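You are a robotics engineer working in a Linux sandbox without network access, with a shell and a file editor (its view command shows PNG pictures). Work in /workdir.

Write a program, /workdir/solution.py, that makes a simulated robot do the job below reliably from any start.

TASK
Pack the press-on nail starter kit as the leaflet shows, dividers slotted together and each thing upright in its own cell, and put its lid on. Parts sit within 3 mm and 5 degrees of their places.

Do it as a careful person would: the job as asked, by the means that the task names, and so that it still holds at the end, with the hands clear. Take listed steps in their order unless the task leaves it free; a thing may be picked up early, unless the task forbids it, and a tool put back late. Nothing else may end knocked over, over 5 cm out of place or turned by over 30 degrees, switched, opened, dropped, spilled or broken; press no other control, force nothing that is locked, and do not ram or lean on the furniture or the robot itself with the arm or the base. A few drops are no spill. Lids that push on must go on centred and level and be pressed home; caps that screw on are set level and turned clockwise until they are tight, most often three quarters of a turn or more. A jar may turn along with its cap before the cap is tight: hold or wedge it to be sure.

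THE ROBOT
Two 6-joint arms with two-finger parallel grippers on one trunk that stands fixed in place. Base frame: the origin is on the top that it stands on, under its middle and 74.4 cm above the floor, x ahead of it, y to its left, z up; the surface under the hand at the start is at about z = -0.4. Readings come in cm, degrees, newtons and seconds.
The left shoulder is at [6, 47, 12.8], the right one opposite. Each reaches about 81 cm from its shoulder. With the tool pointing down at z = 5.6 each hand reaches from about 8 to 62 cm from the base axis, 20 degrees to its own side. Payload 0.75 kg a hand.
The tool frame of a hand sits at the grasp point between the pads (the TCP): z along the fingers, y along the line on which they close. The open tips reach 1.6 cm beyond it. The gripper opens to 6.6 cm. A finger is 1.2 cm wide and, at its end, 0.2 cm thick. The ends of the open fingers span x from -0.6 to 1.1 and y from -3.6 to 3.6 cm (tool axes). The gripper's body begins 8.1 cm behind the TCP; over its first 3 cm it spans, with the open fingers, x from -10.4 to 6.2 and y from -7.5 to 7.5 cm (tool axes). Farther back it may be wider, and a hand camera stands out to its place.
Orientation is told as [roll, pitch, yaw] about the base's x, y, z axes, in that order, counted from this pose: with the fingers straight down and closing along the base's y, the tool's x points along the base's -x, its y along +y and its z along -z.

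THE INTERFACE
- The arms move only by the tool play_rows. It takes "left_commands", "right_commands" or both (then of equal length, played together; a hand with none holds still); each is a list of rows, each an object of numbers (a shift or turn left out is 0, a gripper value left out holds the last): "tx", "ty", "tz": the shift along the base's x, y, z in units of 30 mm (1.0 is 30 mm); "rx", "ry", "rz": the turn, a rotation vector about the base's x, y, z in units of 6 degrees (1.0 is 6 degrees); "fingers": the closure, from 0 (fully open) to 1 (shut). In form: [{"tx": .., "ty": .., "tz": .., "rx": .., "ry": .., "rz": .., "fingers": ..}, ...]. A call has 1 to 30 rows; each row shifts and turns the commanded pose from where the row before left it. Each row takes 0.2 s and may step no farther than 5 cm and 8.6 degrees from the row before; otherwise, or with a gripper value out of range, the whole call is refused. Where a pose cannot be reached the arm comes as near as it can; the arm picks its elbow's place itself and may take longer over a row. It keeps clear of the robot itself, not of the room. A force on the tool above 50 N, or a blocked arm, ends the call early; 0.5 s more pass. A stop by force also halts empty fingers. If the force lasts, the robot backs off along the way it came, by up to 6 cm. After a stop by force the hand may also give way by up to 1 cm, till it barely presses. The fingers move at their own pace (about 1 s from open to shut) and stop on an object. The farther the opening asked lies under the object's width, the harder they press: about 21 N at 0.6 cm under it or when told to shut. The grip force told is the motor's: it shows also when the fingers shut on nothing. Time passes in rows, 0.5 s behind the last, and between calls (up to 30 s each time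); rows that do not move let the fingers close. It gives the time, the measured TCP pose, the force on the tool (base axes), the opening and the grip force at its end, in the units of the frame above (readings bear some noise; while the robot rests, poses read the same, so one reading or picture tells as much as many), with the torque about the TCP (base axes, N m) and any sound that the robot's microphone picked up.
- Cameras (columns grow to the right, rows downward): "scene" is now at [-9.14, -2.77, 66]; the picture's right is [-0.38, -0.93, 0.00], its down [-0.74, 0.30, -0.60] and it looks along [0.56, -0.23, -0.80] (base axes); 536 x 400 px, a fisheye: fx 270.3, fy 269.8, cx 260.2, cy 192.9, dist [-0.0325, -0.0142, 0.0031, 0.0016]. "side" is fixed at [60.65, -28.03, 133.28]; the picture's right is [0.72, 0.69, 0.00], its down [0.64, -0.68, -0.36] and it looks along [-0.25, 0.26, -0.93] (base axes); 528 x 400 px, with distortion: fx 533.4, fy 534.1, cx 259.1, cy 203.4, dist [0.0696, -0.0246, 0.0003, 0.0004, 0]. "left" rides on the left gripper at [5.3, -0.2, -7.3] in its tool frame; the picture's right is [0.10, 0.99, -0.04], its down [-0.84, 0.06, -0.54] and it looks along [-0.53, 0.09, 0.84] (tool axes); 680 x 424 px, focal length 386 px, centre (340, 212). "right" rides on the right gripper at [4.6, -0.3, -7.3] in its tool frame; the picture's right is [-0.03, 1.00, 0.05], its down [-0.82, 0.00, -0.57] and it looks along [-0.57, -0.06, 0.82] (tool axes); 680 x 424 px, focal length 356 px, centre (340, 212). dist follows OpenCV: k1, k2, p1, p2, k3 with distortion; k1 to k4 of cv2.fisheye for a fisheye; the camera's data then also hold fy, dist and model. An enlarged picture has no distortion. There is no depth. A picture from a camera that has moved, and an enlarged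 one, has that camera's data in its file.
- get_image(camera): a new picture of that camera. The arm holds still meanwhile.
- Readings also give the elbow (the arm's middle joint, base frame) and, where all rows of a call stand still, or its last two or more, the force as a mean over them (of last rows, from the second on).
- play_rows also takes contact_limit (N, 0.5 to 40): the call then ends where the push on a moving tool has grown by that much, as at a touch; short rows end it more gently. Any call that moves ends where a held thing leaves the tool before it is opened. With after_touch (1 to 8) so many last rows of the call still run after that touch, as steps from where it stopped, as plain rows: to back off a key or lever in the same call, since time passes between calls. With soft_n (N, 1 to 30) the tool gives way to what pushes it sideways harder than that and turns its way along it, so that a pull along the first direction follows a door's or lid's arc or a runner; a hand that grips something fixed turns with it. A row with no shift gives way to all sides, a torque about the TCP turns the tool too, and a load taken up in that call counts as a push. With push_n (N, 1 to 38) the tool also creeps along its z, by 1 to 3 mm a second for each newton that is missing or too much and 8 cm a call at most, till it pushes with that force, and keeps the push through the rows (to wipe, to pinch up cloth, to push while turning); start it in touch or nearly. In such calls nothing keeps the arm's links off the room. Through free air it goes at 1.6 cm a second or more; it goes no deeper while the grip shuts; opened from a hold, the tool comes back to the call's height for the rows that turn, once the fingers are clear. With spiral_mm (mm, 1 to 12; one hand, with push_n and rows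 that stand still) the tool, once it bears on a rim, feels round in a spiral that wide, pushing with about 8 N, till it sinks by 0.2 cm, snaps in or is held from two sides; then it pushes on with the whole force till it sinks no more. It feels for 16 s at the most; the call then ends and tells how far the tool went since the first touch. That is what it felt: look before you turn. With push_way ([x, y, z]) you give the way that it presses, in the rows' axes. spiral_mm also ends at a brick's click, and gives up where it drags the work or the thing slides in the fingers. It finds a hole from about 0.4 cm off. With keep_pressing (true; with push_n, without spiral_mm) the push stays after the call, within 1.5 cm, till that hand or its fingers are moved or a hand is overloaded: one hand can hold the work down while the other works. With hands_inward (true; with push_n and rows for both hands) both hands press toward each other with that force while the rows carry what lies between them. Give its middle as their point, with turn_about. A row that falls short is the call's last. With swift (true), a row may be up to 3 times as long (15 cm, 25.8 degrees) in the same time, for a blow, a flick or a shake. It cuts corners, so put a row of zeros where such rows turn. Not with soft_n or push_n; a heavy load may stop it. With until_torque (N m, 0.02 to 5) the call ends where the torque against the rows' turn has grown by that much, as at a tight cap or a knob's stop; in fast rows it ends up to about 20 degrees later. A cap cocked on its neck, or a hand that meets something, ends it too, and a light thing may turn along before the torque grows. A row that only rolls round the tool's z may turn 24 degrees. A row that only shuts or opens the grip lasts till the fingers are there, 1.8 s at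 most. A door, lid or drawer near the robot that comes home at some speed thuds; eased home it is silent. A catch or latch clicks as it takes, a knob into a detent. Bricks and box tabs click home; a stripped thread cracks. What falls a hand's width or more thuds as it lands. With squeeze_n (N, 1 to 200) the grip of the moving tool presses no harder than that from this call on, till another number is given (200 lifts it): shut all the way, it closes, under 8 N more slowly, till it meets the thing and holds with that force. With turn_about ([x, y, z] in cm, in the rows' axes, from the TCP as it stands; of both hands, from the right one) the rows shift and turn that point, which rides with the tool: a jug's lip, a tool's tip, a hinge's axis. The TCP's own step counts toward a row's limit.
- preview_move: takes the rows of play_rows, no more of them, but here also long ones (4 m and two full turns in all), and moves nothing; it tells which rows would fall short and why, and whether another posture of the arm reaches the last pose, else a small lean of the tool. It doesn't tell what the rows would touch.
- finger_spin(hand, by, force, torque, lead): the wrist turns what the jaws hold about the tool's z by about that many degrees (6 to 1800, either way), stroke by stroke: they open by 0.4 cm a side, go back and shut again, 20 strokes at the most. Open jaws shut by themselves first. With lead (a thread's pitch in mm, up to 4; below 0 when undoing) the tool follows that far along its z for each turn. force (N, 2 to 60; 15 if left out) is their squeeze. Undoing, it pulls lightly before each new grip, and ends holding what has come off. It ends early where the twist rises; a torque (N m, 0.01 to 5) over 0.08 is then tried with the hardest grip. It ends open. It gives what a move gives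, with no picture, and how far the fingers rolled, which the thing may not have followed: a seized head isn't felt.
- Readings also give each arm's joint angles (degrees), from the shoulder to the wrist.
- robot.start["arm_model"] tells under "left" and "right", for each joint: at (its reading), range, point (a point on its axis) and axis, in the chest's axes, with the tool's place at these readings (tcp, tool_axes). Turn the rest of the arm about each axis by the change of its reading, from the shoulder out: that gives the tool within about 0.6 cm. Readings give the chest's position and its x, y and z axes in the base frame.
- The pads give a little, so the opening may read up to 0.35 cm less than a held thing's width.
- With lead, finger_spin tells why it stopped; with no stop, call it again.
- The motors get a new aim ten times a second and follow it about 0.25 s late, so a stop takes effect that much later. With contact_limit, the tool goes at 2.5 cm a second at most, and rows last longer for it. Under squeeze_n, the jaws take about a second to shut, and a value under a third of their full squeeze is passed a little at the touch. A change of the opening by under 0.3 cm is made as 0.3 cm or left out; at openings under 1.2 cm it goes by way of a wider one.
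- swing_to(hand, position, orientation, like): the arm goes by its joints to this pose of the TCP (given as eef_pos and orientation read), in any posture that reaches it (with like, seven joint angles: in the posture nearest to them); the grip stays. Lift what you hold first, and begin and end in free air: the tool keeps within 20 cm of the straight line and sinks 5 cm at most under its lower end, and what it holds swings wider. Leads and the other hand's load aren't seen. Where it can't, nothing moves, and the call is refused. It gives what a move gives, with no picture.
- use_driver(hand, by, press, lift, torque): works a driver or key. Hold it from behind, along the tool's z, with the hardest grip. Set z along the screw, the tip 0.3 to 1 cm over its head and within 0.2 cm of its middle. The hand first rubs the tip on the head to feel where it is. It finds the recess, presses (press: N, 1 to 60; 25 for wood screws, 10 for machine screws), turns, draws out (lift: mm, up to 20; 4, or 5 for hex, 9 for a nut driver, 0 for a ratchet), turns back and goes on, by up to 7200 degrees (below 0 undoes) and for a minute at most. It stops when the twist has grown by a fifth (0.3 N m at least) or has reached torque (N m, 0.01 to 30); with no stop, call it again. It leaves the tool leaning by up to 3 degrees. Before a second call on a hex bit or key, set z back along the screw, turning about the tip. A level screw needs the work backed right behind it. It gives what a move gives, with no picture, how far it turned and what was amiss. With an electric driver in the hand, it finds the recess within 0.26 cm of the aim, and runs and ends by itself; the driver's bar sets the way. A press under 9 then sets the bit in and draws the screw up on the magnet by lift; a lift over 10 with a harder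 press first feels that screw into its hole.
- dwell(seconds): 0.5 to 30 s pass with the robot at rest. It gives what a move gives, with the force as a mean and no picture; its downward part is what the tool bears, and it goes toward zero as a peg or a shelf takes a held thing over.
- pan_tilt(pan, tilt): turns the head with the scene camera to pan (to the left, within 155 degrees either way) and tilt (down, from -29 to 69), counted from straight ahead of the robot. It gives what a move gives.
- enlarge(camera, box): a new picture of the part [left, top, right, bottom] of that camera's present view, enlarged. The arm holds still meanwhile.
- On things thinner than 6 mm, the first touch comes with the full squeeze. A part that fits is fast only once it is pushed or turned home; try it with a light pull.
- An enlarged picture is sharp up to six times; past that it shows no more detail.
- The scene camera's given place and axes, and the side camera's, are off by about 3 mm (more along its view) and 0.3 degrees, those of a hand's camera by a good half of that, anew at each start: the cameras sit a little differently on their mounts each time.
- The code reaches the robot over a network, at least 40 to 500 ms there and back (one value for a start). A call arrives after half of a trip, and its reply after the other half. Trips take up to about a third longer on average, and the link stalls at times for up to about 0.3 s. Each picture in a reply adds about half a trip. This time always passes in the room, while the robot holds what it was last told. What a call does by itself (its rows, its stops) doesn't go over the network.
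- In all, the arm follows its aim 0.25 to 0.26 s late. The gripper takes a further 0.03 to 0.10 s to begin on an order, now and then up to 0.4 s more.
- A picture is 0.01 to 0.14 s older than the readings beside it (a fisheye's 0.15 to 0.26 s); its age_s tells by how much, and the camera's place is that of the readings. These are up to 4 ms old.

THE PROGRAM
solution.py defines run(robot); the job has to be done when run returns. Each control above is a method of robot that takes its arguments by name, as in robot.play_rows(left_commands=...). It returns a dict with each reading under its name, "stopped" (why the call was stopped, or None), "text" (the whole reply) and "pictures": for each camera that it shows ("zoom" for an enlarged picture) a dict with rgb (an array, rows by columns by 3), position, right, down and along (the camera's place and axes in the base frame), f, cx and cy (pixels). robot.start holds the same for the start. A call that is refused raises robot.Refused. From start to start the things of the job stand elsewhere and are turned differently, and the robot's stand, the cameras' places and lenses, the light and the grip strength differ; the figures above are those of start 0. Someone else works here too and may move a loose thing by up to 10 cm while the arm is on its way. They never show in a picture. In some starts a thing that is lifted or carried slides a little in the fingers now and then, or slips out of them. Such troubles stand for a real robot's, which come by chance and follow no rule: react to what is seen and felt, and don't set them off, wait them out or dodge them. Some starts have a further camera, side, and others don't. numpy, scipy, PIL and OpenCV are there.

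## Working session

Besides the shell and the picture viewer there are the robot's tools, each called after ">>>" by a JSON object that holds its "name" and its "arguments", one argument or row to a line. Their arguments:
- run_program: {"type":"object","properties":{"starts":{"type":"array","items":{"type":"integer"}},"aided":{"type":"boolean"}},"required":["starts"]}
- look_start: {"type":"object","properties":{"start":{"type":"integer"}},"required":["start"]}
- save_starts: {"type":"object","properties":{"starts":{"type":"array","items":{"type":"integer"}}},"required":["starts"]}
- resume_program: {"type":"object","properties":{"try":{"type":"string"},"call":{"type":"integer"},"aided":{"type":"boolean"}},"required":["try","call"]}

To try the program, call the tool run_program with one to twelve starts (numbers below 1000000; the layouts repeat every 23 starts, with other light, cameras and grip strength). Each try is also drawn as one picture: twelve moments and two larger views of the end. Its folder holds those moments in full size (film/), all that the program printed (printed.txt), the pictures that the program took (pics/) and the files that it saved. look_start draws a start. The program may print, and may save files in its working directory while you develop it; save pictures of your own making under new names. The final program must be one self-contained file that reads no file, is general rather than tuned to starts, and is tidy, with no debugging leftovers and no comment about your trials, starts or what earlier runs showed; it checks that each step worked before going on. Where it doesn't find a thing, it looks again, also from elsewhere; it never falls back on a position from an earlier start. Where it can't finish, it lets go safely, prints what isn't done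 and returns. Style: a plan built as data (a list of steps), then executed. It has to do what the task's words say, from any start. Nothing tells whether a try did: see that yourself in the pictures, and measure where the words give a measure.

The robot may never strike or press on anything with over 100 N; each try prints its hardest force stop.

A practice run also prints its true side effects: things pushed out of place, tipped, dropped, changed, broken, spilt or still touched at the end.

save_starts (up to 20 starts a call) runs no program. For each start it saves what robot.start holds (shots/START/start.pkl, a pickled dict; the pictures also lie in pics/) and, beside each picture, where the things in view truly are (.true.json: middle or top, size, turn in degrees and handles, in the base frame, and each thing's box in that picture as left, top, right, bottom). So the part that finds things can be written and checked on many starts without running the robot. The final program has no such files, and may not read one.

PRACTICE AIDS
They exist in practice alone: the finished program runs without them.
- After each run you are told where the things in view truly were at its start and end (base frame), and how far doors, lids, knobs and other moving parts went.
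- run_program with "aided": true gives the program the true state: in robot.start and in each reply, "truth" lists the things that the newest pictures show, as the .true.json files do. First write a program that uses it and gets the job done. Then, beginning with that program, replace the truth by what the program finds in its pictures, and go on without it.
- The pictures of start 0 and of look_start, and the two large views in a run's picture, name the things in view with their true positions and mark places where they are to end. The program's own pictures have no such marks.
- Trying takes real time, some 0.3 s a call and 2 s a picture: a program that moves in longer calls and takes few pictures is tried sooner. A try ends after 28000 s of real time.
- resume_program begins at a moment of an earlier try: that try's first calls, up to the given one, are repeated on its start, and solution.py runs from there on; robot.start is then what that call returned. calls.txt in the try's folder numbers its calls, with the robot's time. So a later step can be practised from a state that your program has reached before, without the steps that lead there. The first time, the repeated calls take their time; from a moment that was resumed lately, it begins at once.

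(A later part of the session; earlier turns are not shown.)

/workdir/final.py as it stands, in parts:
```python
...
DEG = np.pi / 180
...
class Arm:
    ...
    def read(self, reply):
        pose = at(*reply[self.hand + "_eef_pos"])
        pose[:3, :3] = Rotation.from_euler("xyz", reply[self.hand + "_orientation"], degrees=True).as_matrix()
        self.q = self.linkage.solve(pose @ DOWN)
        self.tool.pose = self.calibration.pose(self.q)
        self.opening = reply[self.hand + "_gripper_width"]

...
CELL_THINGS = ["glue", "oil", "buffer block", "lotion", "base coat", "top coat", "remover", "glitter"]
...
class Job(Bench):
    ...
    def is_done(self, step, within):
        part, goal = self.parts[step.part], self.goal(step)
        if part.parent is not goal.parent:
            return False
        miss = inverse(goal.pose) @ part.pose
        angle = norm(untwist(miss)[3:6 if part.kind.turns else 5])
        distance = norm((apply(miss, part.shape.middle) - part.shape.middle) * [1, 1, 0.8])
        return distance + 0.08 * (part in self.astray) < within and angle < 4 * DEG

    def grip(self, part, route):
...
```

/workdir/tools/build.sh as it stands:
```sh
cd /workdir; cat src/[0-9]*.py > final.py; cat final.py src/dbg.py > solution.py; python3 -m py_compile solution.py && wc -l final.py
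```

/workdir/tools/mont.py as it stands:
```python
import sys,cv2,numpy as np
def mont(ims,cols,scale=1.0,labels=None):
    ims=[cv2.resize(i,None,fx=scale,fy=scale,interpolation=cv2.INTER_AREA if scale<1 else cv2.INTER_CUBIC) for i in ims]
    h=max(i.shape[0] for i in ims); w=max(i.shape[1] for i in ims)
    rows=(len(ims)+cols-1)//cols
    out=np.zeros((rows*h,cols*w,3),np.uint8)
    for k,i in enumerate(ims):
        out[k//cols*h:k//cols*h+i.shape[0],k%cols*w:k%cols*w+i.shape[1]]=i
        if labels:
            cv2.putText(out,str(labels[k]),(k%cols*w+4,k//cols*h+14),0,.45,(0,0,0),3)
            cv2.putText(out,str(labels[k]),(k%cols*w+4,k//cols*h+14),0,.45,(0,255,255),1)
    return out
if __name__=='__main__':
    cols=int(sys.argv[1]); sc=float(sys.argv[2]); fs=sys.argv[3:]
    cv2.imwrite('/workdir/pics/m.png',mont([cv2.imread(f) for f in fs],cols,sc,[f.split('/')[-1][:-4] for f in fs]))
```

```bash
cd /workdir && cat > tools/rec.py <<'E'
"""rec.py runs... : call pattern of clean runs; lists the pictures before each recovery"""
import sys,glob,os,re
for d in sys.argv[1:]:
    L=[l.split() for l in open(d+'/calls.txt')]
    F=sorted([os.path.basename(f)[:-4] for f in glob.glob(d+'/pics/*.png') if not os.path.basename(f).startswith('000_')],key=lambda f:int(f.split('_')[0]))
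    C=[int(l[0]) for l in L if l[3] in('enlarge','get_image')]
    s=''.join({'enlarge':'e','get_image':'g','play_rows':'.','dwell':'d','pan_tilt':'p'}.get(l[3],'?') for l in L)
    print(d,len(L),'stocks',len(re.findall('e{7,}',s)),'looks per stage',[x.count('eg') for x in re.split('e{7,}',s)])
    for m in re.finditer('dd',s):
        print('   recovery at',m.start(),L[m.start()][1],'s',[f for c,f in zip(C,F) if c<=m.start()][-4:],[f for c,f in zip(C,F) if c>m.start()][:9])
E
python3 tools/rec.py runs/030_*; grep -h -B2 TROUBLE runs/031_*/trace.txt | cut -c1-200
```

```text
runs/030_start150 649 stocks 8 looks per stage [0, 10, 6, 28, 48, 5, 12, 5, 0]
runs/030_start151 653 stocks 9 looks per stage [0, 10, 6, 26, 48, 1, 5, 12, 5, 0]
   recovery at 489 727.3 s ['529_zoom', '530_zoom', '533_zoom', '534_right'] ['538_zoom', '539_zoom', '540_zoom', '541_zoom', '542_zoom', '543_zoom', '544_zoom', '545_zoom', '547_right']
runs/030_start152 626 stocks 9 looks per stage [0, 10, 6, 21, 1, 50, 5, 12, 5, 0]
runs/030_start153 816 stocks 10 looks per stage [0, 4, 10, 6, 28, 63, 1, 5, 20, 5, 0]
   recovery at 24 62.8 s ['024_zoom', '025_right', '027_zoom', '028_right'] ['034_zoom', '035_zoom', '036_zoom', '037_zoom', '038_zoom', '039_zoom', '040_zoom', '041_right', '044_zoom']
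   recovery at 602 1007.2 s ['640_zoom', '641_zoom', '643_zoom', '644_right'] ['660_zoom', '661_zoom', '662_zoom', '663_zoom', '664_zoom', '665_zoom', '666_zoom', '667_zoom', '669_right']
runs/030_start154 746 stocks 8 looks per stage [0, 10, 6, 31, 63, 5, 12, 5, 0]
runs/030_start155 732 stocks 11 looks per stage [0, 10, 6, 21, 48, 2, 1, 5, 12, 6, 5, 0]
   recovery at 473 695.4 s ['505_zoom', '506_right', '514_zoom', '515_right'] ['523_zoom', '524_zoom', '525_zoom', '526_zoom', '527_zoom', '528_zoom', '529_zoom', '530_zoom', '532_right']
   recovery at 497 742.1 s ['535_right', '538_right', '540_zoom', '541_right'] ['545_zoom', '546_zoom', '547_zoom', '548_zoom', '549_zoom', '550_zoom', '551_zoom', '552_zoom', '554_right']
   recovery at 627 960.9 s ['664_zoom', '665_left', '669_zoom', '670_right'] ['683_zoom', '684_zoom', '685_zoom', '686_zoom', '687_zoom', '688_zoom', '689_zoom', '690_zoom', '692_left']
runs/030_start156 667 stocks 8 looks per stage [0, 10, 6, 28, 53, 5, 12, 5, 0]
runs/030_start157 677 stocks 8 looks per stage [0, 10, 6, 24, 54, 5, 12, 5, 0]
runs/030_start158 681 stocks 8 looks per stage [0, 10, 6, 21, 54, 5, 12, 5, 0]
runs/030_start159 595 stocks 8 looks per stage [0, 10, 6, 21, 48, 5, 12, 5, 0]
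494 STEP red case
494 pick left 3.10 tilt 0 (17 -5 yaw -88 bend 51) (32 2 yaw -108 bend 49)
497 TROUBLE the hand camera does not show the red case
```

```bash
cd /workdir && cmp solution.py final_030.py && echo "solution.py is the clean version" && python3 tools/mont.py 4 0.55 runs/030_start151/pics/{533_zoom,534_right}.png runs/030_start153/pics/{643_zoom,644_right}.png runs/030_start155/pics/{505_zoom,506_right,514_zoom,515_right,540_zoom,541_right,669_zoom,670_right}.png; grep -A12 TROUBLE runs/031_start152/trace.txt | cut -c1-220
```

```text
solution.py is the clean version
497 TROUBLE the hand camera does not show the red case
497  look  red 21/37 
508 DIV 40(0) 40(0) 40(0) 40(0)
510 SEEK red [16.8, -4.9, 1.0] head 62 hand 52 clarity 70 col 57 share 100 lit 0.0
510 STOCK missing [] moved [('red case', [16.8, -4.9, 1.0], 1.0)] red[120 -125 -60|0 0 20]p62
510 STEP red case
510 pick left 1.92 tilt 0 (17 -5 yaw -88 bend 51) (32 2 yaw -108 bend 49)
514  look  red 75/49  col[44, 50]
519   grip 4.91
522  look  red 69/33 
525  look  box -/71 p66 upp 78/83 red 67/69 rel[-3.7 0.7 32.8|-0.4 0.5 0.4]T[-4.2 1.8 33.1|1]
529  look  box -/71 p64 upp 75/82 red 67/64 rel[-3.8 0.4 16.6|0.1 -0.0 -0.0]T[-3.9 0.9 17.1|1]
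535  look  box -/72 p65 upp 80/81 red 67/79 rel[0.8 0.6 0.5|0.2 -0.2 0.1]T[0.2 1.2 0.1|1]
```

View /workdir/pics/m.png

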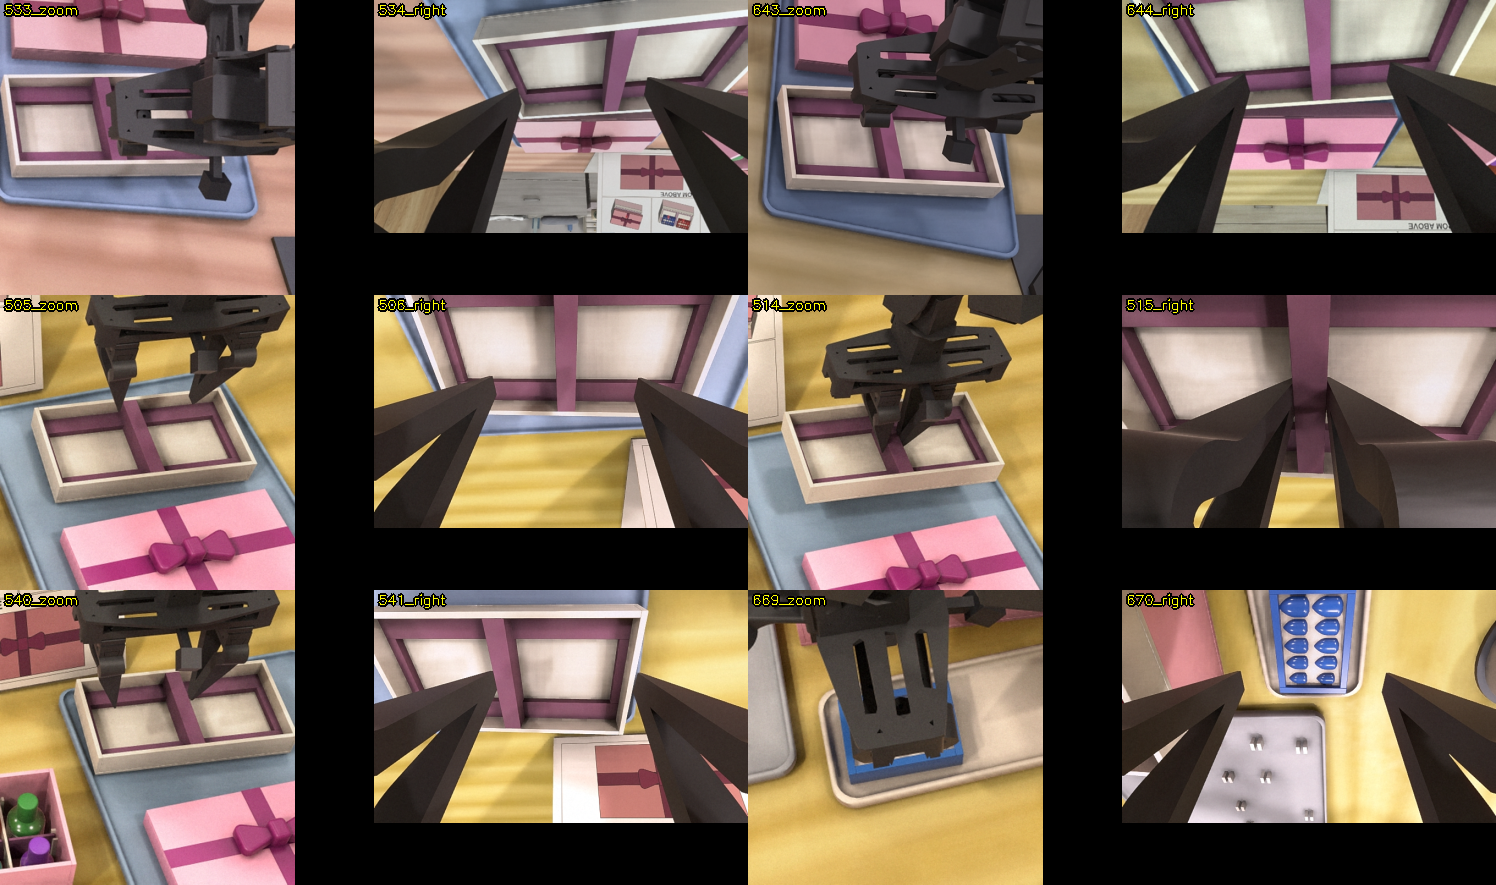

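```bash
cd /workdir && sed -n 590,606p runs/030_start153/calls.txt | tr '\n' ';'; echo; sed -n 466,478p runs/030_start155/calls.txt | tr '\n' ';'; echo; sed -n 616,632p runs/030_start155/calls.txt | tr '\n' ';'; echo; ls runs/030_start151/pics | grep -E "^5[2-4].*png" | tr '\n' ' '; ls runs/030_start153/pics | grep -E "^6[3-6].*png" | tr '\n' ' '; ls runs/030_start155/pics | grep -E "^(49|50|6[6-9]).*png" | tr '\n' ' '
python3 - <<'E'
import glob,os,re,cv2,sys
sys.path.insert(0,'/workdir/tools'); from mont import mont
ims=[];lab=[]
for s,call,k in ((151,489,1),(153,602,1),(155,473,4),(155,497,4),(155,627,2)):
    d=f'/workdir/runs/030_start{s}'
    L=[l.split() for l in open(d+'/calls.txt')]
    F=sorted([f for f in glob.glob(d+'/pics/*.png') if not os.path.basename(f).startswith('000_')],key=lambda f:int(os.path.basename(f).split('_')[0]))
    C=dict(zip([int(l[0])-1 for l in L if l[3] in('enlarge','get_image')],F))
    t=''.join(l[3][0] for l in L); S=[m.start() for m in re.finditer('e{7,}',t)]
    for c,w in ((max(x for x in S if x<call),'before'),(min(x for x in S if x>call),'after')):
        ims.append(cv2.imread(C[c+k])); lab.append(f'{s} {call} {w}')
cv2.imwrite('/workdir/pics/m.png',mont(ims,4,.7,lab))
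E
```

```text
590 983.5 s enlarge;591 984.5 s enlarge;592 989.7 s play_rows;593 990.1 s enlarge;594 990.7 s get_image;595 993.5 s play_rows;596 995.0 s play_rows;597 996.1 s play_rows;598 998.1 s play_rows;599 999.2 s play_rows;600 1001.4 s play_rows;601 1002.5 s play_rows;602 1005.8 s play_rows;603 1007.2 s dwell;604 1008.6 s dwell;605 1010.0 s play_rows;606 1012.0 s play_rows;
466 680.9 s play_rows;467 682.5 s play_rows;468 683.9 s play_rows;469 685.4 s play_rows;470 688.0 s play_rows;471 688.3 s enlarge;472 688.7 s get_image;473 694.1 s play_rows;474 695.4 s dwell;475 696.7 s dwell;476 697.9 s play_rows;477 699.5 s play_rows;478 703.1 s play_rows;
616 938.0 s enlarge;617 938.4 s get_image;618 943.0 s play_rows;619 948.2 s play_rows;620 948.5 s enlarge;621 949.0 s get_image;622 950.7 s play_rows;623 952.3 s play_rows;624 953.9 s play_rows;625 955.5 s play_rows;626 956.5 s play_rows;627 959.6 s play_rows;628 960.9 s dwell;629 962.1 s dwell;630 963.4 s play_rows;631 964.9 s play_rows;632 969.8 s play_rows;
520_zoom.png 521_left.png 523_zoom.png 524_zoom.png 525_zoom.png 526_zoom.png 527_zoom.png 528_zoom.png 529_zoom.png 530_zoom.png 533_zoom.png 534_right.png 538_zoom.png 539_zoom.png 540_zoom.png 541_zoom.png 542_zoom.png 543_zoom.png 544_zoom.png 545_zoom.png 547_right.png 549_right.png 631_zoom.png 632_right.png 634_zoom.png 635_zoom.png 636_zoom.png 637_zoom.png 638_zoom.png 639_zoom.png 640_zoom.png 641_zoom.png 643_zoom.png 644_right.png 660_zoom.png 661_zoom.png 662_zoom.png 663_zoom.png 664_zoom.png 665_zoom.png 666_zoom.png 667_zoom.png 669_right.png 493_zoom.png 494_left.png 496_zoom.png 497_zoom.png 498_zoom.png 499_zoom.png 500_zoom.png 501_zoom.png 502_zoom.png 503_zoom.png 505_zoom.png 506_right.png 664_zoom.png 665_left.png 669_zoom.png 670_right.png 683_zoom.png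 684_zoom.png 685_zoom.png 686_zoom.png 687_zoom.png 688_zoom.png 689_zoom.png 690_zoom.png 692_left.png 694_left.png 697_left.png 
```

View /workdir/pics/m.png

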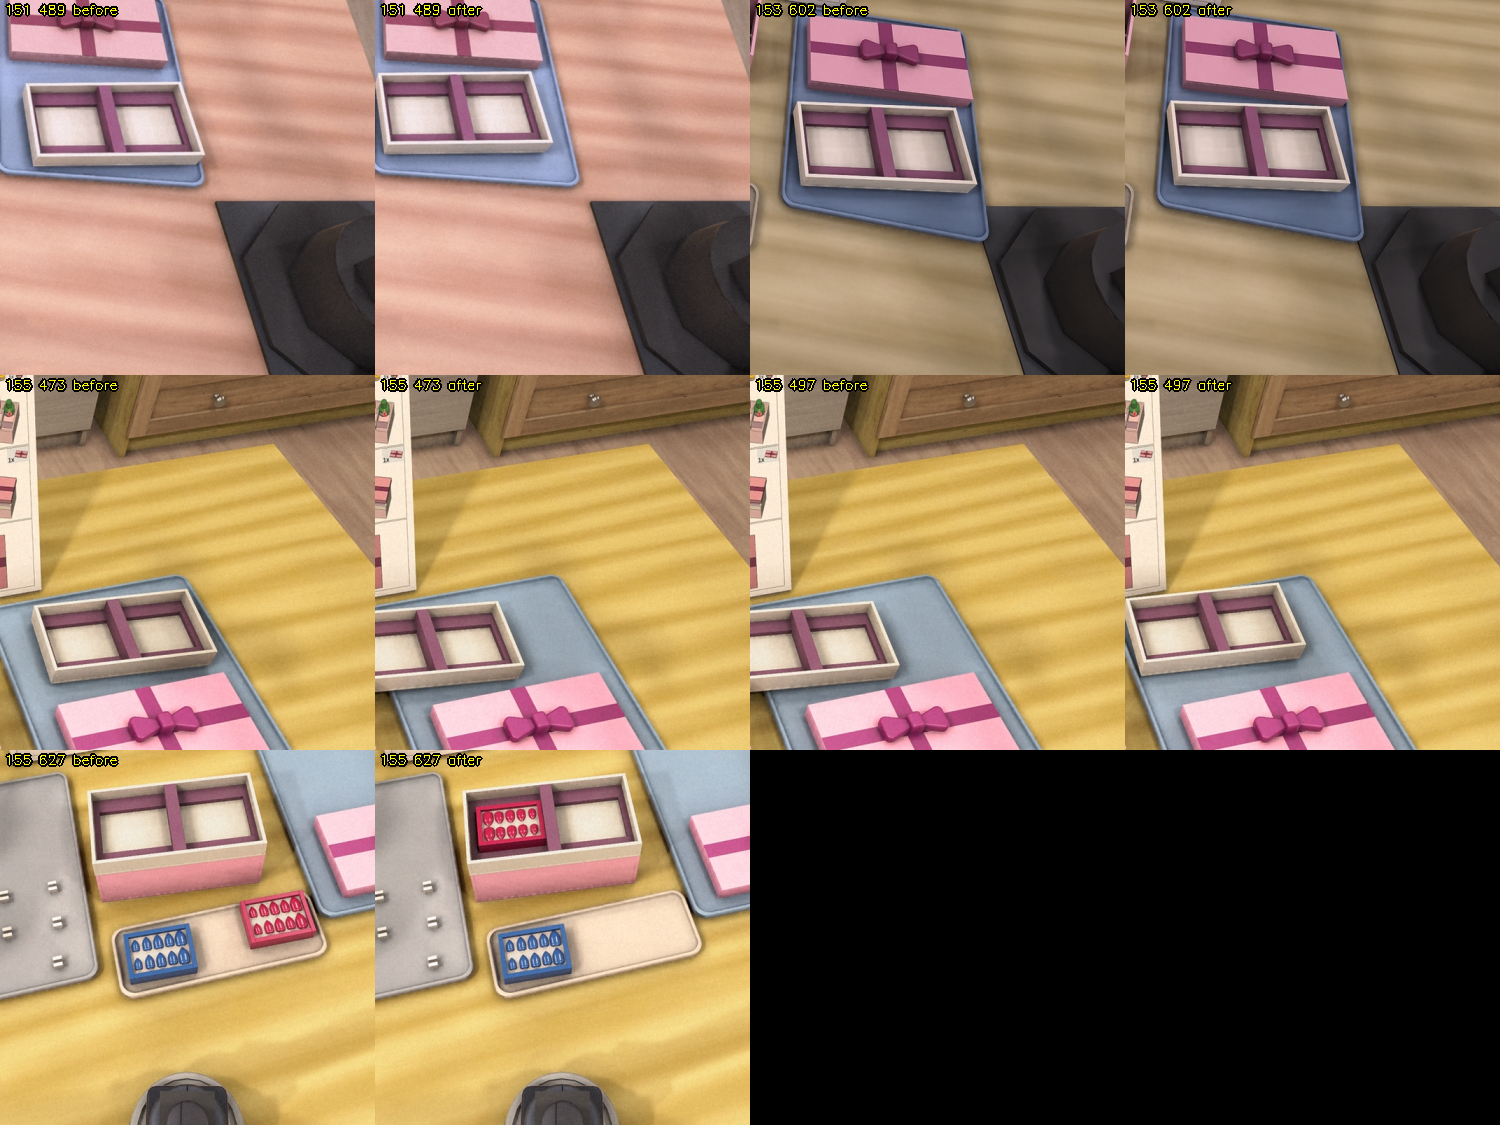

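```bash
cd /workdir && python3 - <<'E'
p='src/50_job.py'
s=open(p).read()
old="        return distance + 0.08 * (part in self.astray) < within and angle < 4 * DEG\n"
new=("        # No guide holds a thing in its cell or a part that has strayed, so these need a margin.\n"
     "        margin = 0.08 if part in self.astray else 0.03 * (part.name in CELL_THINGS)\n"
     "        return distance + margin < within and angle < 4 * DEG\n")
assert s.count(old)==1
open(p,'w').write(s.replace(old,new))
E
sh tools/build.sh && cp final.py solution.py && python3 -m py_compile solution.py && diff final_030.py solution.py; awk 'length>120' solution.py | wc -l; grep -c "_Rec\|trace.txt" solution.py
```

```text
2128 final.py
1893c1893,1895
<         return distance + 0.08 * (part in self.astray) < within and angle < 4 * DEG
---
>         # No guide holds a thing in its cell or a part that has strayed, so these need a margin.
>         margin = 0.08 if part in self.astray else 0.03 * (part.name in CELL_THINGS)
>         return distance + margin < within and angle < 4 * DEG
0
0
```

>>> {"name": "run_program", "arguments": {
  "starts": [160,161,162,163,164,165,166,167,168,169]
}}

```text
start 160: the program ran to its end; ended at 746 s after 626 calls; force stops 0; side effects: none; picture: runs/032_start160/film.png
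truly, at the start (base frame, cm): starter kit box middle [30.6, 1.2, 2.3], turned -109.0 degrees; long divider middle [24.5, 24.2, 1.3], turned 77.0 degrees; short divider middle [29.4, 17.0, 1.3], turned -78.0 degrees; upper tier middle [33.5, -27.1, 1.3], turned 83.0 degrees; short divider middle [34.6, 29.2, 1.3], turned -103.0 degrees; short divider middle [32.2, 18.2, 1.3], turned 97.0 degrees; bow lid middle [17.8, -25.7, 1.7], turned 82.0 degrees; mini glue bottle middle [43.5, 12.7, 2.4], turned -103.0 degrees; mini oil bottle middle [39.1, 25.1, 2.4], turned -91.0 degrees; mini buffer block middle [36.1, 14.8, 2.4], turned -39.0 degrees; mini lotion bottle middle [47.4, 30.2, 2.4], turned -103.0 degrees; base coat bottle middle [38.4, 18.5, 2.4], turned -25.0 degrees; top coat bottle middle [41.2, 31.6, 2.4], turned -103.0 degrees; mini remover bottle middle [46.6, 19.6, 2.4], turned -174.0 degrees; glitter vial middle [55.6, 19.1, 1.8], turned 100.0 degrees; nail case middle [17.2, -3.2, 0.7], turned 78.0 degrees
truly, at the end (base frame, cm): starter kit box middle [32.0, -0.4, 2.3], turned -111.0 degrees; long divider middle [32.0, -0.4, 1.1], turned 69.0 degrees; upper tier middle [32.0, -0.5, 6.4], turned 69.0 degrees; short divider middle [33.6, 3.5, 1.1], turned 159.0 degrees; short divider middle [30.4, -4.4, 1.1], turned -21.0 degrees; bow lid middle [32.1, -0.4, 8.0], turned -111.0 degrees; mini glue bottle middle [36.4, 4.8, 2.2], turned -122.0 degrees; mini oil bottle middle [34.8, 0.8, 2.2], turned -98.0 degrees; mini buffer block middle [33.2, -3.2, 2.2], turned -21.0 degrees; mini lotion bottle middle [31.8, -7.3, 2.2], turned 177.0 degrees; base coat bottle middle [32.3, 6.2, 2.2], turned -89.0 degrees; top coat bottle middle [30.9, 2.3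, 2.2], turned -108.0 degrees; mini remover bottle middle [29.2, -1.6, 2.2], turned 164.0 degrees; glitter vial middle [27.7, -5.6, 2.2], turned 49.0 degrees; nail case middle [33.6, 3.4, 6.6], turned -111.0 degrees; nail case middle [30.5, -4.3, 6.6], turned -111.0 degrees

start 161: the program ran to its end; ended at 1053 s after 608 calls; force stops 0; side effects: none; picture: runs/032_start161/film.png
truly, at the start (base frame, cm): starter kit box middle [34.3, 2.1, 2.7], turned -92.0 degrees; long divider middle [28.4, 27.1, 1.7], turned 65.0 degrees; short divider middle [31.6, 21.0, 1.7], turned -74.0 degrees; upper tier middle [20.2, -21.1, 1.6], turned 85.0 degrees; short divider middle [38.6, 30.9, 1.7], turned -104.0 degrees; short divider middle [35.9, 20.0, 1.7], turned 76.0 degrees; bow lid middle [32.5, -25.5, 2.0], turned 76.0 degrees; mini glue bottle middle [47.2, 14.2, 2.7], turned -104.0 degrees; mini oil bottle middle [45.1, 24.8, 2.7], turned -123.0 degrees; mini buffer block middle [39.6, 23.1, 2.7], turned -14.0 degrees; mini lotion bottle middle [51.5, 31.8, 2.7], turned -104.0 degrees; base coat bottle middle [39.4, 16.9, 2.7], turned -102.0 degrees; top coat bottle middle [60.9, 21.2, 2.2], turned -153.0 degrees; mini remover bottle middle [50.1, 25.9, 2.7], turned -104.0 degrees; glitter vial middle [48.7, 19.6, 2.7], turned -119.0 degrees; nail case middle [21.6, 11.1, 1.1], turned 74.0 degrees
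truly, at the end (base frame, cm): starter kit box middle [34.6, 1.9, 2.7], turned -92.0 degrees; long divider middle [34.6, 1.9, 1.5], turned 88.0 degrees; upper tier middle [34.7, 2.0, 6.8], turned 88.0 degrees; short divider middle [34.8, 6.2, 1.5], turned 177.0 degrees; bow lid middle [34.7, 2.0, 8.4], turned 88.0 degrees; mini glue bottle middle [37.1, 8.3, 2.5], turned -167.0 degrees; mini oil bottle middle [36.9, 4.1, 2.5], turned -124.0 degrees; mini buffer block middle [36.6, -0.3, 2.5], turned -3.0 degrees; mini lotion bottle middle [36.5, -4.6, 2.5], turned -150.0 degrees; base coat bottle middle [32.7, 8.5, 2.5], turned -149.0 degrees; top coat bottle middle [32.5, 4.2, 2.5], turned 114.0 degrees; mini remover bottle middle [32.5, -0.1, 2.5], turned -105.0 degrees; glitter vial middle [32.2, -4.5, 2.5], turned -122.0 degrees; nail case middle [34.9, 6.2, 7.0], turned -93.0 degrees; nail case middle [34.5, -2.2, 7.0], turned -92.0 degrees; kit tops tray middle [26.3, -23.5, 0.2], turned -97.0 degrees

start 162: the program ran to its end; ended at 783 s after 701 calls; force stops 0; side effects: none; picture: runs/032_start162/film.png
truly, at the start (base frame, cm): starter kit box middle [31.8, -2.4, 3.0], turned -100.0 degrees; long divider middle [24.6, 22.5, 2.0], turned 84.0 degrees; short divider middle [27.9, 20.9, 2.0], turned -79.0 degrees; upper tier middle [31.3, -29.6, 1.9], turned 75.0 degrees; short divider middle [35.6, 28.4, 2.0], turned -105.0 degrees; short divider middle [31.5, 17.0, 2.0], turned 73.0 degrees; bow lid middle [18.8, -25.2, 2.3], turned 87.0 degrees; mini glue bottle middle [44.2, 11.0, 3.1], turned -105.0 degrees; mini oil bottle middle [61.5, 14.8, 2.5], turned -120.0 degrees; mini buffer block middle [46.8, 17.7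, 3.1], turned 68.0 degrees; mini lotion bottle middle [48.9, 29.0, 3.1], turned -105.0 degrees; base coat bottle middle [37.6, 14.6, 3.1], turned -117.0 degrees; top coat bottle middle [42.5, 30.7, 3.1], turned -105.0 degrees; mini remover bottle middle [47.3, 23.0, 3.1], turned -105.0 degrees; glitter vial middle [37.8, 19.9, 3.1], turned 155.0 degrees; nail case middle [20.0, 6.3, 1.4], turned 74.0 degrees
truly, at the end (base frame, cm): starter kit box middle [32.1, -2.5, 3.0], turned -100.0 degrees; long divider middle [32.1, -2.5, 1.8], turned 80.0 degrees; short divider middle [31.3, -7.0, 1.8], turned 170.0 degrees; upper tier middle [31.3, -29.6, 1.9], turned 75.0 degrees; short divider middle [32.9, 1.8, 1.8], turned 169.0 degrees; short divider middle [32.1, -2.6, 1.8], turned -10.0 degrees; bow lid middle [18.8, -25.2, 2.3], turned 87.0 degrees; mini glue bottle middle [35.5, 3.8, 2.9], turned -71.0 degrees; mini oil bottle middle [67.7, 13.5, 2.5], turned -122.0 degrees; mini buffer block middle [33.9, -5.2, 2.9], turned 80.0 degrees; mini lotion bottle middle [33.1, -9.6, 2.9], turned -159.0 degrees; base coat bottle middle [31.1, 4.4, 2.9], turned -127.0 degrees; top coat bottle middle [30.3, 0.0, 2.9], turned -115.0 degrees; mini remover bottle middle [29.6, -4.3, 2.9], turned -115.0 degrees; glitter vial middle [28.6, -8.7, 2.9], turned -141.0 degrees; nail case middle [20.0, 6.3, 1.4], turned 74.0 degrees
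Stopped because no arm can bring the oil to its place. Not packed: oil, upper tier, red case, blue case, lid.

start 163: the program ran to its end; ended at 792 s after 643 calls; force stops 0; side effects: none; picture: runs/032_start163/film.png
truly, at the start (base frame, cm): starter kit box middle [34.3, -2.4, 2.7], turned -77.0 degrees; long divider middle [16.8, 17.9, 1.7], turned 102.0 degrees; short divider middle [22.1, 14.6, 1.7], turned 102.0 degrees; upper tier middle [30.1, -32.3, 1.7], turned 106.0 degrees; short divider middle [24.1, 26.7, 1.7], turned -78.0 degrees; short divider middle [26.5, 15.5, 1.7], turned 102.0 degrees; bow lid middle [43.1, -26.6, 2.0], turned -86.0 degrees; mini glue bottle middle [39.3, 15.3, 2.8], turned -78.0 degrees; mini oil bottle middle [31.6, 25.3, 2.8], turned -73.0 degrees; mini buffer block middle [33.9, 13.5, 2.8], turned -84.0 degrees; mini lotion bottle middle [35.5, 33.2, 2.8], turned -78.0 degrees; base coat bottle middle [37.0, 19.7, 2.8], turned 137.0 degrees; top coat bottle middle [29.1, 31.8, 2.8], turned -78.0 degrees; mini remover bottle middle [30.2, 20.1, 2.8], turned -7.0 degrees; glitter vial middle [48.7, 28.0, 2.2], turned 113.0 degrees; nail case middle [19.6, -1.7, 1.1], turned 101.0 degrees
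truly, at the end (base frame, cm): starter kit box middle [35.9, -2.1, 2.7], turned -81.0 degrees; long divider middle [36.0, -2.1, 1.5], turned 99.0 degrees; short divider middle [36.7, -6.5, 1.5], turned -171.0 degrees; upper tier middle [36.0, -2.1, 6.9], turned 99.0 degrees; short divider middle [35.3, 2.2, 1.5], turned -171.0 degrees; short divider middle [36.0, -2.2, 1.5], turned -171.0 degrees; bow lid middle [36.0, -2.0, 8.5], turned -81.0 degrees; mini glue bottle middle [37.2, 4.7, 2.6], turned -69.0 degrees; mini oil bottle middle [37.7, 0.3, 2.6], turned -80.0 degrees; mini buffer block middle [38.4, -4.1, 2.6], turned -82.0 degrees; base coat bottle middle [32.9, 4.1, 2.6], turned 144.0 degrees; top coat bottle middle [33.5, -0.2, 2.6], turned -70.0 degrees; mini remover bottle middle [34.1, -4.7, 2.6], turned 62.0 degrees; glitter vial middle [34.7, -9.0, 2.6], turned 136.0 degrees; nail case middle [35.3, 2.1, 7.1], turned -81.0 degrees; nail case middle [36.6, -6.3, 7.1], turned -81.0 degrees

start 164: the program ran to its end; ended at 1027 s after 691 calls; force stops 0; side effects: none; picture: runs/032_start164/film.png
truly, at the start (base frame, cm): starter kit box middle [30.6, -0.8, 2.7], turned -94.0 degrees; long divider middle [22.1, 22.9, 1.7], turned 88.0 degrees; short divider middle [25.2, 17.3, 1.7], turned -121.0 degrees; upper tier middle [36.6, -29.0, 1.7], turned 93.0 degrees; short divider middle [30.3, 28.1, 1.7], turned -94.0 degrees; short divider middle [30.3, 18.8, 1.7], turned 72.0 degrees; bow lid middle [23.9, -30.8, 2.0], turned 87.0 degrees; mini glue bottle middle [41.6, 13.4, 2.8], turned -94.0 degrees; mini oil bottle middle [37.9, 19.6, 2.8], turned 179.0 degrees; mini buffer block middle [34.2, 24.1, 2.8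], turned 98.0 degrees; mini lotion bottle middle [42.7, 31.2, 2.8], turned -94.0 degrees; base coat bottle middle [51.1, 23.2, 2.2], turned 44.0 degrees; top coat bottle middle [36.4, 31.6, 2.8], turned -94.0 degrees; mini remover bottle middle [42.3, 25.3, 2.8], turned -94.0 degrees; glitter vial middle [36.5, 13.5, 2.8], turned -51.0 degrees; nail case middle [18.1, 3.0, 1.1], turned -87.0 degrees
truly, at the end (base frame, cm): starter kit box middle [31.2, -1.0, 2.7], turned -95.0 degrees; long divider middle [31.2, -1.0, 1.5], turned 85.0 degrees; upper tier middle [31.2, -0.9, 6.8], turned 85.0 degrees; short divider middle [31.6, 3.2, 1.5], turned 175.0 degrees; short divider middle [30.8, -5.3, 1.5], turned -5.0 degrees; bow lid middle [31.1, -1.0, 8.4], turned -95.0 degrees; mini glue bottle middle [34.0, 5.2, 2.6], turned -99.0 degrees; mini oil bottle middle [33.4, 0.9, 2.6], turned 169.0 degrees; mini buffer block middle [33.1, -3.4, 2.6], turned 85.0 degrees; mini lotion bottle middle [32.7, -7.6, 2.6], turned -158.0 degrees; base coat bottle middle [29.7, 5.6, 2.6], turned -95.0 degrees; top coat bottle middle [29.3, 1.3, 2.6], turned -100.0 degrees; mini remover bottle middle [28.9, -3.0, 2.6], turned -100.0 degrees; glitter vial middle [28.6, -7.3, 2.6], turned 5.0 degrees; nail case middle [31.6, 3.3, 7.0], turned -95.0 degrees; nail case middle [30.9, -5.1, 7.0], turned -95.0 degrees

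start 165: the program ran to its end; ended at 1081 s after 757 calls; force stops 0; side effects: none; picture: runs/032_start165/film.png
truly, at the start (base frame, cm): starter kit box middle [38.6, -7.6, 2.2], turned -89.0 degrees; long divider middle [25.4, 18.1, 1.2], turned 96.0 degrees; short divider middle [31.1, 12.6, 1.2], turned 104.0 degrees; upper tier middle [49.2, -32.8, 1.2], turned 107.0 degrees; short divider middle [33.0, 24.2, 1.2], turned -84.0 degrees; short divider middle [34.1, 13.0, 1.2], turned 96.0 degrees; bow lid middle [36.3, -38.7, 1.5], turned 92.0 degrees; mini glue bottle middle [46.7, 11.3, 2.3], turned -84.0 degrees; mini oil bottle middle [38.3, 9.7, 2.3], turned -176.0 degrees; mini buffer block middle [38.2, 19.2, 2.3], turned 51.0 degrees; mini lotion bottle middle [44.9, 29.3, 2.3], turned -84.0 degrees; base coat bottle middle [58.0, 20.2, 1.7], turned -176.0 degrees; top coat bottle middle [38.5, 28.7, 2.3], turned -84.0 degrees; mini remover bottle middle [45.5, 23.3, 2.3], turned -84.0 degrees; glitter vial middle [47.1, 17.2, 2.3], turned 93.0 degrees; nail case middle [24.5, -13.4, 0.6], turned 74.0 degrees
truly, at the end (base frame, cm): starter kit box middle [39.4, -7.6, 2.2], turned -90.0 degrees; long divider middle [39.4, -7.6, 1.0], turned 90.0 degrees; short divider middle [39.4, -11.9, 1.0], turned 180.0 degrees; upper tier middle [39.4, -7.6, 6.3], turned 90.0 degrees; short divider middle [39.4, -3.3, 1.0], turned 0.0 degrees; short divider middle [39.4, -7.6, 1.0], turned 0.0 degrees; bow lid middle [39.4, -7.6, 7.9], turned 90.0 degrees; mini glue bottle middle [41.6, -1.1, 2.1], turned -174.0 degrees; mini oil bottle middle [41.5, -5.6, 2.1], turned 125.0 degrees; mini buffer block middle [41.7, -9.7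, 2.1], turned 90.0 degrees; mini lotion bottle middle [41.5, -14.1, 2.1], turned -129.0 degrees; base coat bottle middle [37.3, -1.1, 2.1], turned -100.0 degrees; top coat bottle middle [37.3, -5.4, 2.1], turned -9.0 degrees; mini remover bottle middle [37.3, -9.8, 2.1], turned -39.0 degrees; glitter vial middle [37.2, -14.1, 2.1], turned 139.0 degrees; nail case middle [39.4, -3.3, 6.5], turned -90.0 degrees

start 166: the program ran to its end; ended at 791 s after 611 calls; force stops 0; side effects: none; picture: runs/032_start166/film.png
truly, at the start (base frame, cm): starter kit box middle [28.4, -2.6, 2.5], turned -96.0 degrees; long divider middle [13.5, 17.8, 1.4], turned 92.0 degrees; short divider middle [18.8, 16.4, 1.4], turned 136.0 degrees; upper tier middle [38.2, -27.1, 1.3], turned 96.0 degrees; short divider middle [22.4, 27.4, 1.4], turned -85.0 degrees; short divider middle [23.5, 15.6, 1.4], turned 95.0 degrees; bow lid middle [25.1, -28.3, 1.7], turned -75.0 degrees; mini glue bottle middle [36.7, 13.7, 2.5], turned -85.0 degrees; mini oil bottle middle [28.9, 25.7, 2.5], turned -85.0 degrees; mini buffer block middle [36.1, 21.5, 2.5], turned 166.0 degrees; mini lotion bottle middle [44.1, 22.3, 1.9], turned -118.0 degrees; base coat bottle middle [28.9, 13.2, 2.5], turned -31.0 degrees; top coat bottle middle [28.3, 32.0, 2.5], turned -85.0 degrees; mini remover bottle middle [35.6, 26.3, 2.5], turned -85.0 degrees; glitter vial middle [27.5, 17.6, 2.5], turned -161.0 degrees; nail case middle [15.5, -9.0, 0.7], turned 102.0 degrees
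truly, at the end (base frame, cm): starter kit box middle [28.8, -2.7, 2.5], turned -96.0 degrees; long divider middle [28.8, -2.7, 1.2], turned -96.0 degrees; short divider middle [28.3, -7.3, 1.2], turned 174.0 degrees; upper tier middle [28.8, -2.7, 6.8], turned 84.0 degrees; short divider middle [29.3, 1.9, 1.2], turned 174.0 degrees; short divider middle [28.8, -2.7, 1.2], turned -6.0 degrees; bow lid middle [28.8, -2.6, 8.4], turned 84.0 degrees; mini glue bottle middle [31.9, 3.8, 2.3], turned -91.0 degrees; mini oil bottle middle [31.4, -0.6, 2.3], turned -91.0 degrees; mini buffer block middle [30.9, -5.2, 2.3], turned 84.0 degrees; mini lotion bottle middle [30.2, -9.7, 2.3], turned -169.0 degrees; base coat bottle middle [27.2, 4.3, 2.3], turned -83.0 degrees; top coat bottle middle [26.9, -0.3, 2.3], turned -91.0 degrees; mini remover bottle middle [26.4, -4.7, 2.3], turned -91.0 degrees; glitter vial middle [25.8, -9.3, 2.3], turned -108.0 degrees; nail case middle [29.3, 1.8, 7.0], turned -96.0 degrees

start 167: the program ran to its end; ended at 891 s after 642 calls; force stops 0; side effects: none; picture: runs/032_start167/film.png
truly, at the start (base frame, cm): starter kit box middle [32.6, -4.4, 2.2], turned -92.0 degrees; long divider middle [18.3, 21.2, 1.2], turned 90.0 degrees; short divider middle [22.8, 16.9, 1.2], turned 90.0 degrees; upper tier middle [35.3, -28.2, 1.2], turned 89.0 degrees; short divider middle [27.3, 28.3, 1.2], turned -90.0 degrees; short divider middle [27.2, 16.9, 1.2], turned 90.0 degrees; bow lid middle [22.8, -28.4, 1.6], turned 97.0 degrees; mini glue bottle middle [39.7, 13.9, 2.3], turned -90.0 degrees; mini oil bottle middle [34.0, 25.4, 2.3], turned -101.0 degrees; mini buffer block middle [32.1, 14.8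, 2.3], turned 84.0 degrees; mini lotion bottle middle [39.8, 32.2, 2.3], turned -90.0 degrees; base coat bottle middle [33.5, 19.0, 2.3], turned 32.0 degrees; top coat bottle middle [33.3, 32.2, 2.3], turned -90.0 degrees; mini remover bottle middle [47.8, 24.6, 1.7], turned -155.0 degrees; glitter vial middle [40.0, 19.0, 2.3], turned 179.0 degrees; nail case middle [16.6, 3.4, 0.6], turned 85.0 degrees
truly, at the end (base frame, cm): starter kit box middle [33.2, -4.7, 2.2], turned -93.0 degrees; long divider middle [33.2, -4.7, 1.0], turned 87.0 degrees; short divider middle [33.0, -9.1, 1.0], turned -3.0 degrees; upper tier middle [33.3, -4.6, 6.4], turned 86.0 degrees; short divider middle [33.5, -0.3, 1.0], turned 176.0 degrees; short divider middle [33.2, -4.7, 1.0], turned -3.0 degrees; bow lid middle [33.3, -4.6, 8.0], turned 86.0 degrees; mini glue bottle middle [35.9, 1.8, 2.1], turned -3.0 degrees; mini oil bottle middle [35.4, -2.7, 2.1], turned -120.0 degrees; mini buffer block middle [35.3, -7.0, 2.1], turned 87.0 degrees; mini lotion bottle middle [35.0, -11.4, 2.1], turned 178.0 degrees; base coat bottle middle [31.6, 2.1, 2.1], turned 29.0 degrees; top coat bottle middle [31.2, -2.4, 2.1], turned -95.0 degrees; mini remover bottle middle [30.9, -6.7, 2.1], turned -143.0 degrees; glitter vial middle [30.6, -11.1, 2.1], turned -169.0 degrees; nail case middle [33.6, -0.2, 6.6], turned -94.0 degrees

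start 168: the program ran to its end; ended at 1063 s after 612 calls; force stops 0; side effects: none; picture: runs/032_start168/film.png
truly, at the start (base frame, cm): starter kit box middle [34.1, 4.7, 2.4], turned -93.0 degrees; long divider middle [22.9, 27.4, 1.4], turned 87.0 degrees; short divider middle [27.6, 22.7, 1.4], turned 95.0 degrees; upper tier middle [41.4, -20.9, 1.3], turned 84.0 degrees; short divider middle [31.0, 33.8, 1.4], turned -91.0 degrees; short divider middle [32.2, 22.4, 1.4], turned 84.0 degrees; bow lid middle [26.4, -21.4, 1.7], turned 88.0 degrees; mini glue bottle middle [40.8, 19.8, 2.5], turned -90.0 degrees; mini oil bottle middle [36.9, 31.5, 2.5], turned -91.0 degrees; mini buffer block middle [36.6, 19.4, 2.5], turned 89.0 degrees; mini lotion bottle middle [43.5, 37.4, 2.5], turned -91.0 degrees; base coat bottle middle [43.2, 30.6, 2.5], turned -67.0 degrees; top coat bottle middle [37.1, 37.5, 2.5], turned -91.0 degrees; mini remover bottle middle [38.2, 23.9, 2.5], turned -56.0 degrees; glitter vial middle [53.1, 27.6, 1.9], turned 72.0 degrees; nail case middle [21.4, 10.7, 0.8], turned 92.0 degrees
truly, at the end (base frame, cm): starter kit box middle [34.8, 4.5, 2.4], turned -93.0 degrees; long divider middle [34.8, 4.5, 1.2], turned 87.0 degrees; short divider middle [34.7, 0.2, 1.2], turned -3.0 degrees; upper tier middle [34.8, 4.6, 6.5], turned 87.0 degrees; short divider middle [35.1, 8.8, 1.2], turned 177.0 degrees; short divider middle [34.8, 4.5, 1.2], turned -3.0 degrees; bow lid middle [34.8, 4.6, 8.1], turned -93.0 degrees; mini glue bottle middle [37.4, 10.9, 2.3], turned -94.0 degrees; mini oil bottle middle [37.1, 6.6, 2.3], turned -96.0 degrees; mini buffer block middle [36.9, 2.1, 2.3], turned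 87.0 degrees; mini lotion bottle middle [36.6, -2.0, 2.3], turned -154.0 degrees; base coat bottle middle [33.0, 11.1, 2.3], turned -113.0 degrees; top coat bottle middle [32.9, 6.8, 2.3], turned -94.0 degrees; mini remover bottle middle [32.6, 2.5, 2.3], turned -58.0 degrees; glitter vial middle [32.4, -1.9, 2.3], turned 54.0 degrees; nail case middle [35.1, 8.9, 6.7], turned -93.0 degrees

start 169: the program ran to its end; ended at 664 s after 445 calls; force stops 0; side effects: none; picture: runs/032_start169/film.png
truly, at the start (base frame, cm): starter kit box middle [35.7, -9.5, 2.5], turned -107.0 degrees; long divider middle [21.5, 15.3, 1.4], turned 93.0 degrees; short divider middle [25.8, 10.0, 1.4], turned 67.0 degrees; upper tier middle [42.4, -37.0, 1.4], turned -70.0 degrees; short divider middle [30.2, 23.2, 1.4], turned -87.0 degrees; short divider middle [30.9, 11.5, 1.4], turned 93.0 degrees; bow lid middle [28.7, -37.5, 1.8], turned 96.0 degrees; mini glue bottle middle [43.8, 9.3, 2.6], turned -87.0 degrees; mini oil bottle middle [36.4, 21.3, 2.6], turned -87.0 degrees; mini buffer block middle [33.9, 15.9, 2.6], turned -41.0 degrees; mini lotion bottle middle [42.6, 27.9, 2.6], turned -87.0 degrees; base coat bottle middle [37.6, 11.3, 2.6], turned -63.0 degrees; top coat bottle middle [36.0, 27.5, 2.6], turned -87.0 degrees; mini remover bottle middle [56.0, 18.7, 2.0], turned -137.0 degrees; glitter vial middle [42.0, 20.8, 2.6], turned -138.0 degrees; nail case middle [20.5, -3.2, 0.9], turned -92.0 degrees
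truly, at the end (base frame, cm): starter kit box middle [36.1, -9.4, 2.5], turned -107.0 degrees; long divider middle [36.1, -9.4, 1.3], turned 73.0 degrees; short divider middle [25.8, 10.0, 1.4], turned 67.0 degrees; upper tier middle [42.4, -37.0, 1.4], turned -70.0 degrees; short divider middle [34.9, -13.7, 1.3], turned -17.0 degrees; short divider middle [36.1, -9.4, 1.3], turned -17.0 degrees; bow lid middle [28.7, -37.5, 1.8], turned 96.0 degrees; mini glue bottle middle [43.8, 9.3, 2.6], turned -87.0 degrees; mini oil bottle middle [36.4, 21.3, 2.6], turned -87.0 degrees; mini buffer block middle [33.9, 15.9, 2.6], turned -41.0 degrees; mini lotion bottle middle [42.6, 27.9, 2.6], turned -87.0 degrees; base coat bottle middle [37.6, 11.3, 2.6], turned -63.0 degrees; top coat bottle middle [36.0, 27.5, 2.6], turned -87.0 degrees; mini remover bottle middle [56.0, 18.7, 2.0], turned -137.0 degrees; glitter vial middle [42.0, 20.8, 2.6], turned -138.0 degrees; nail case middle [20.5, -3.2, 0.9], turned -92.0 degrees
Stopped because no arm can bring the short divider 3 to its place. Not packed: short divider 3, glue, oil, buffer block, lotion, base coat, top coat, remover, glitter, upper tier, red case, blue case, lid.
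```

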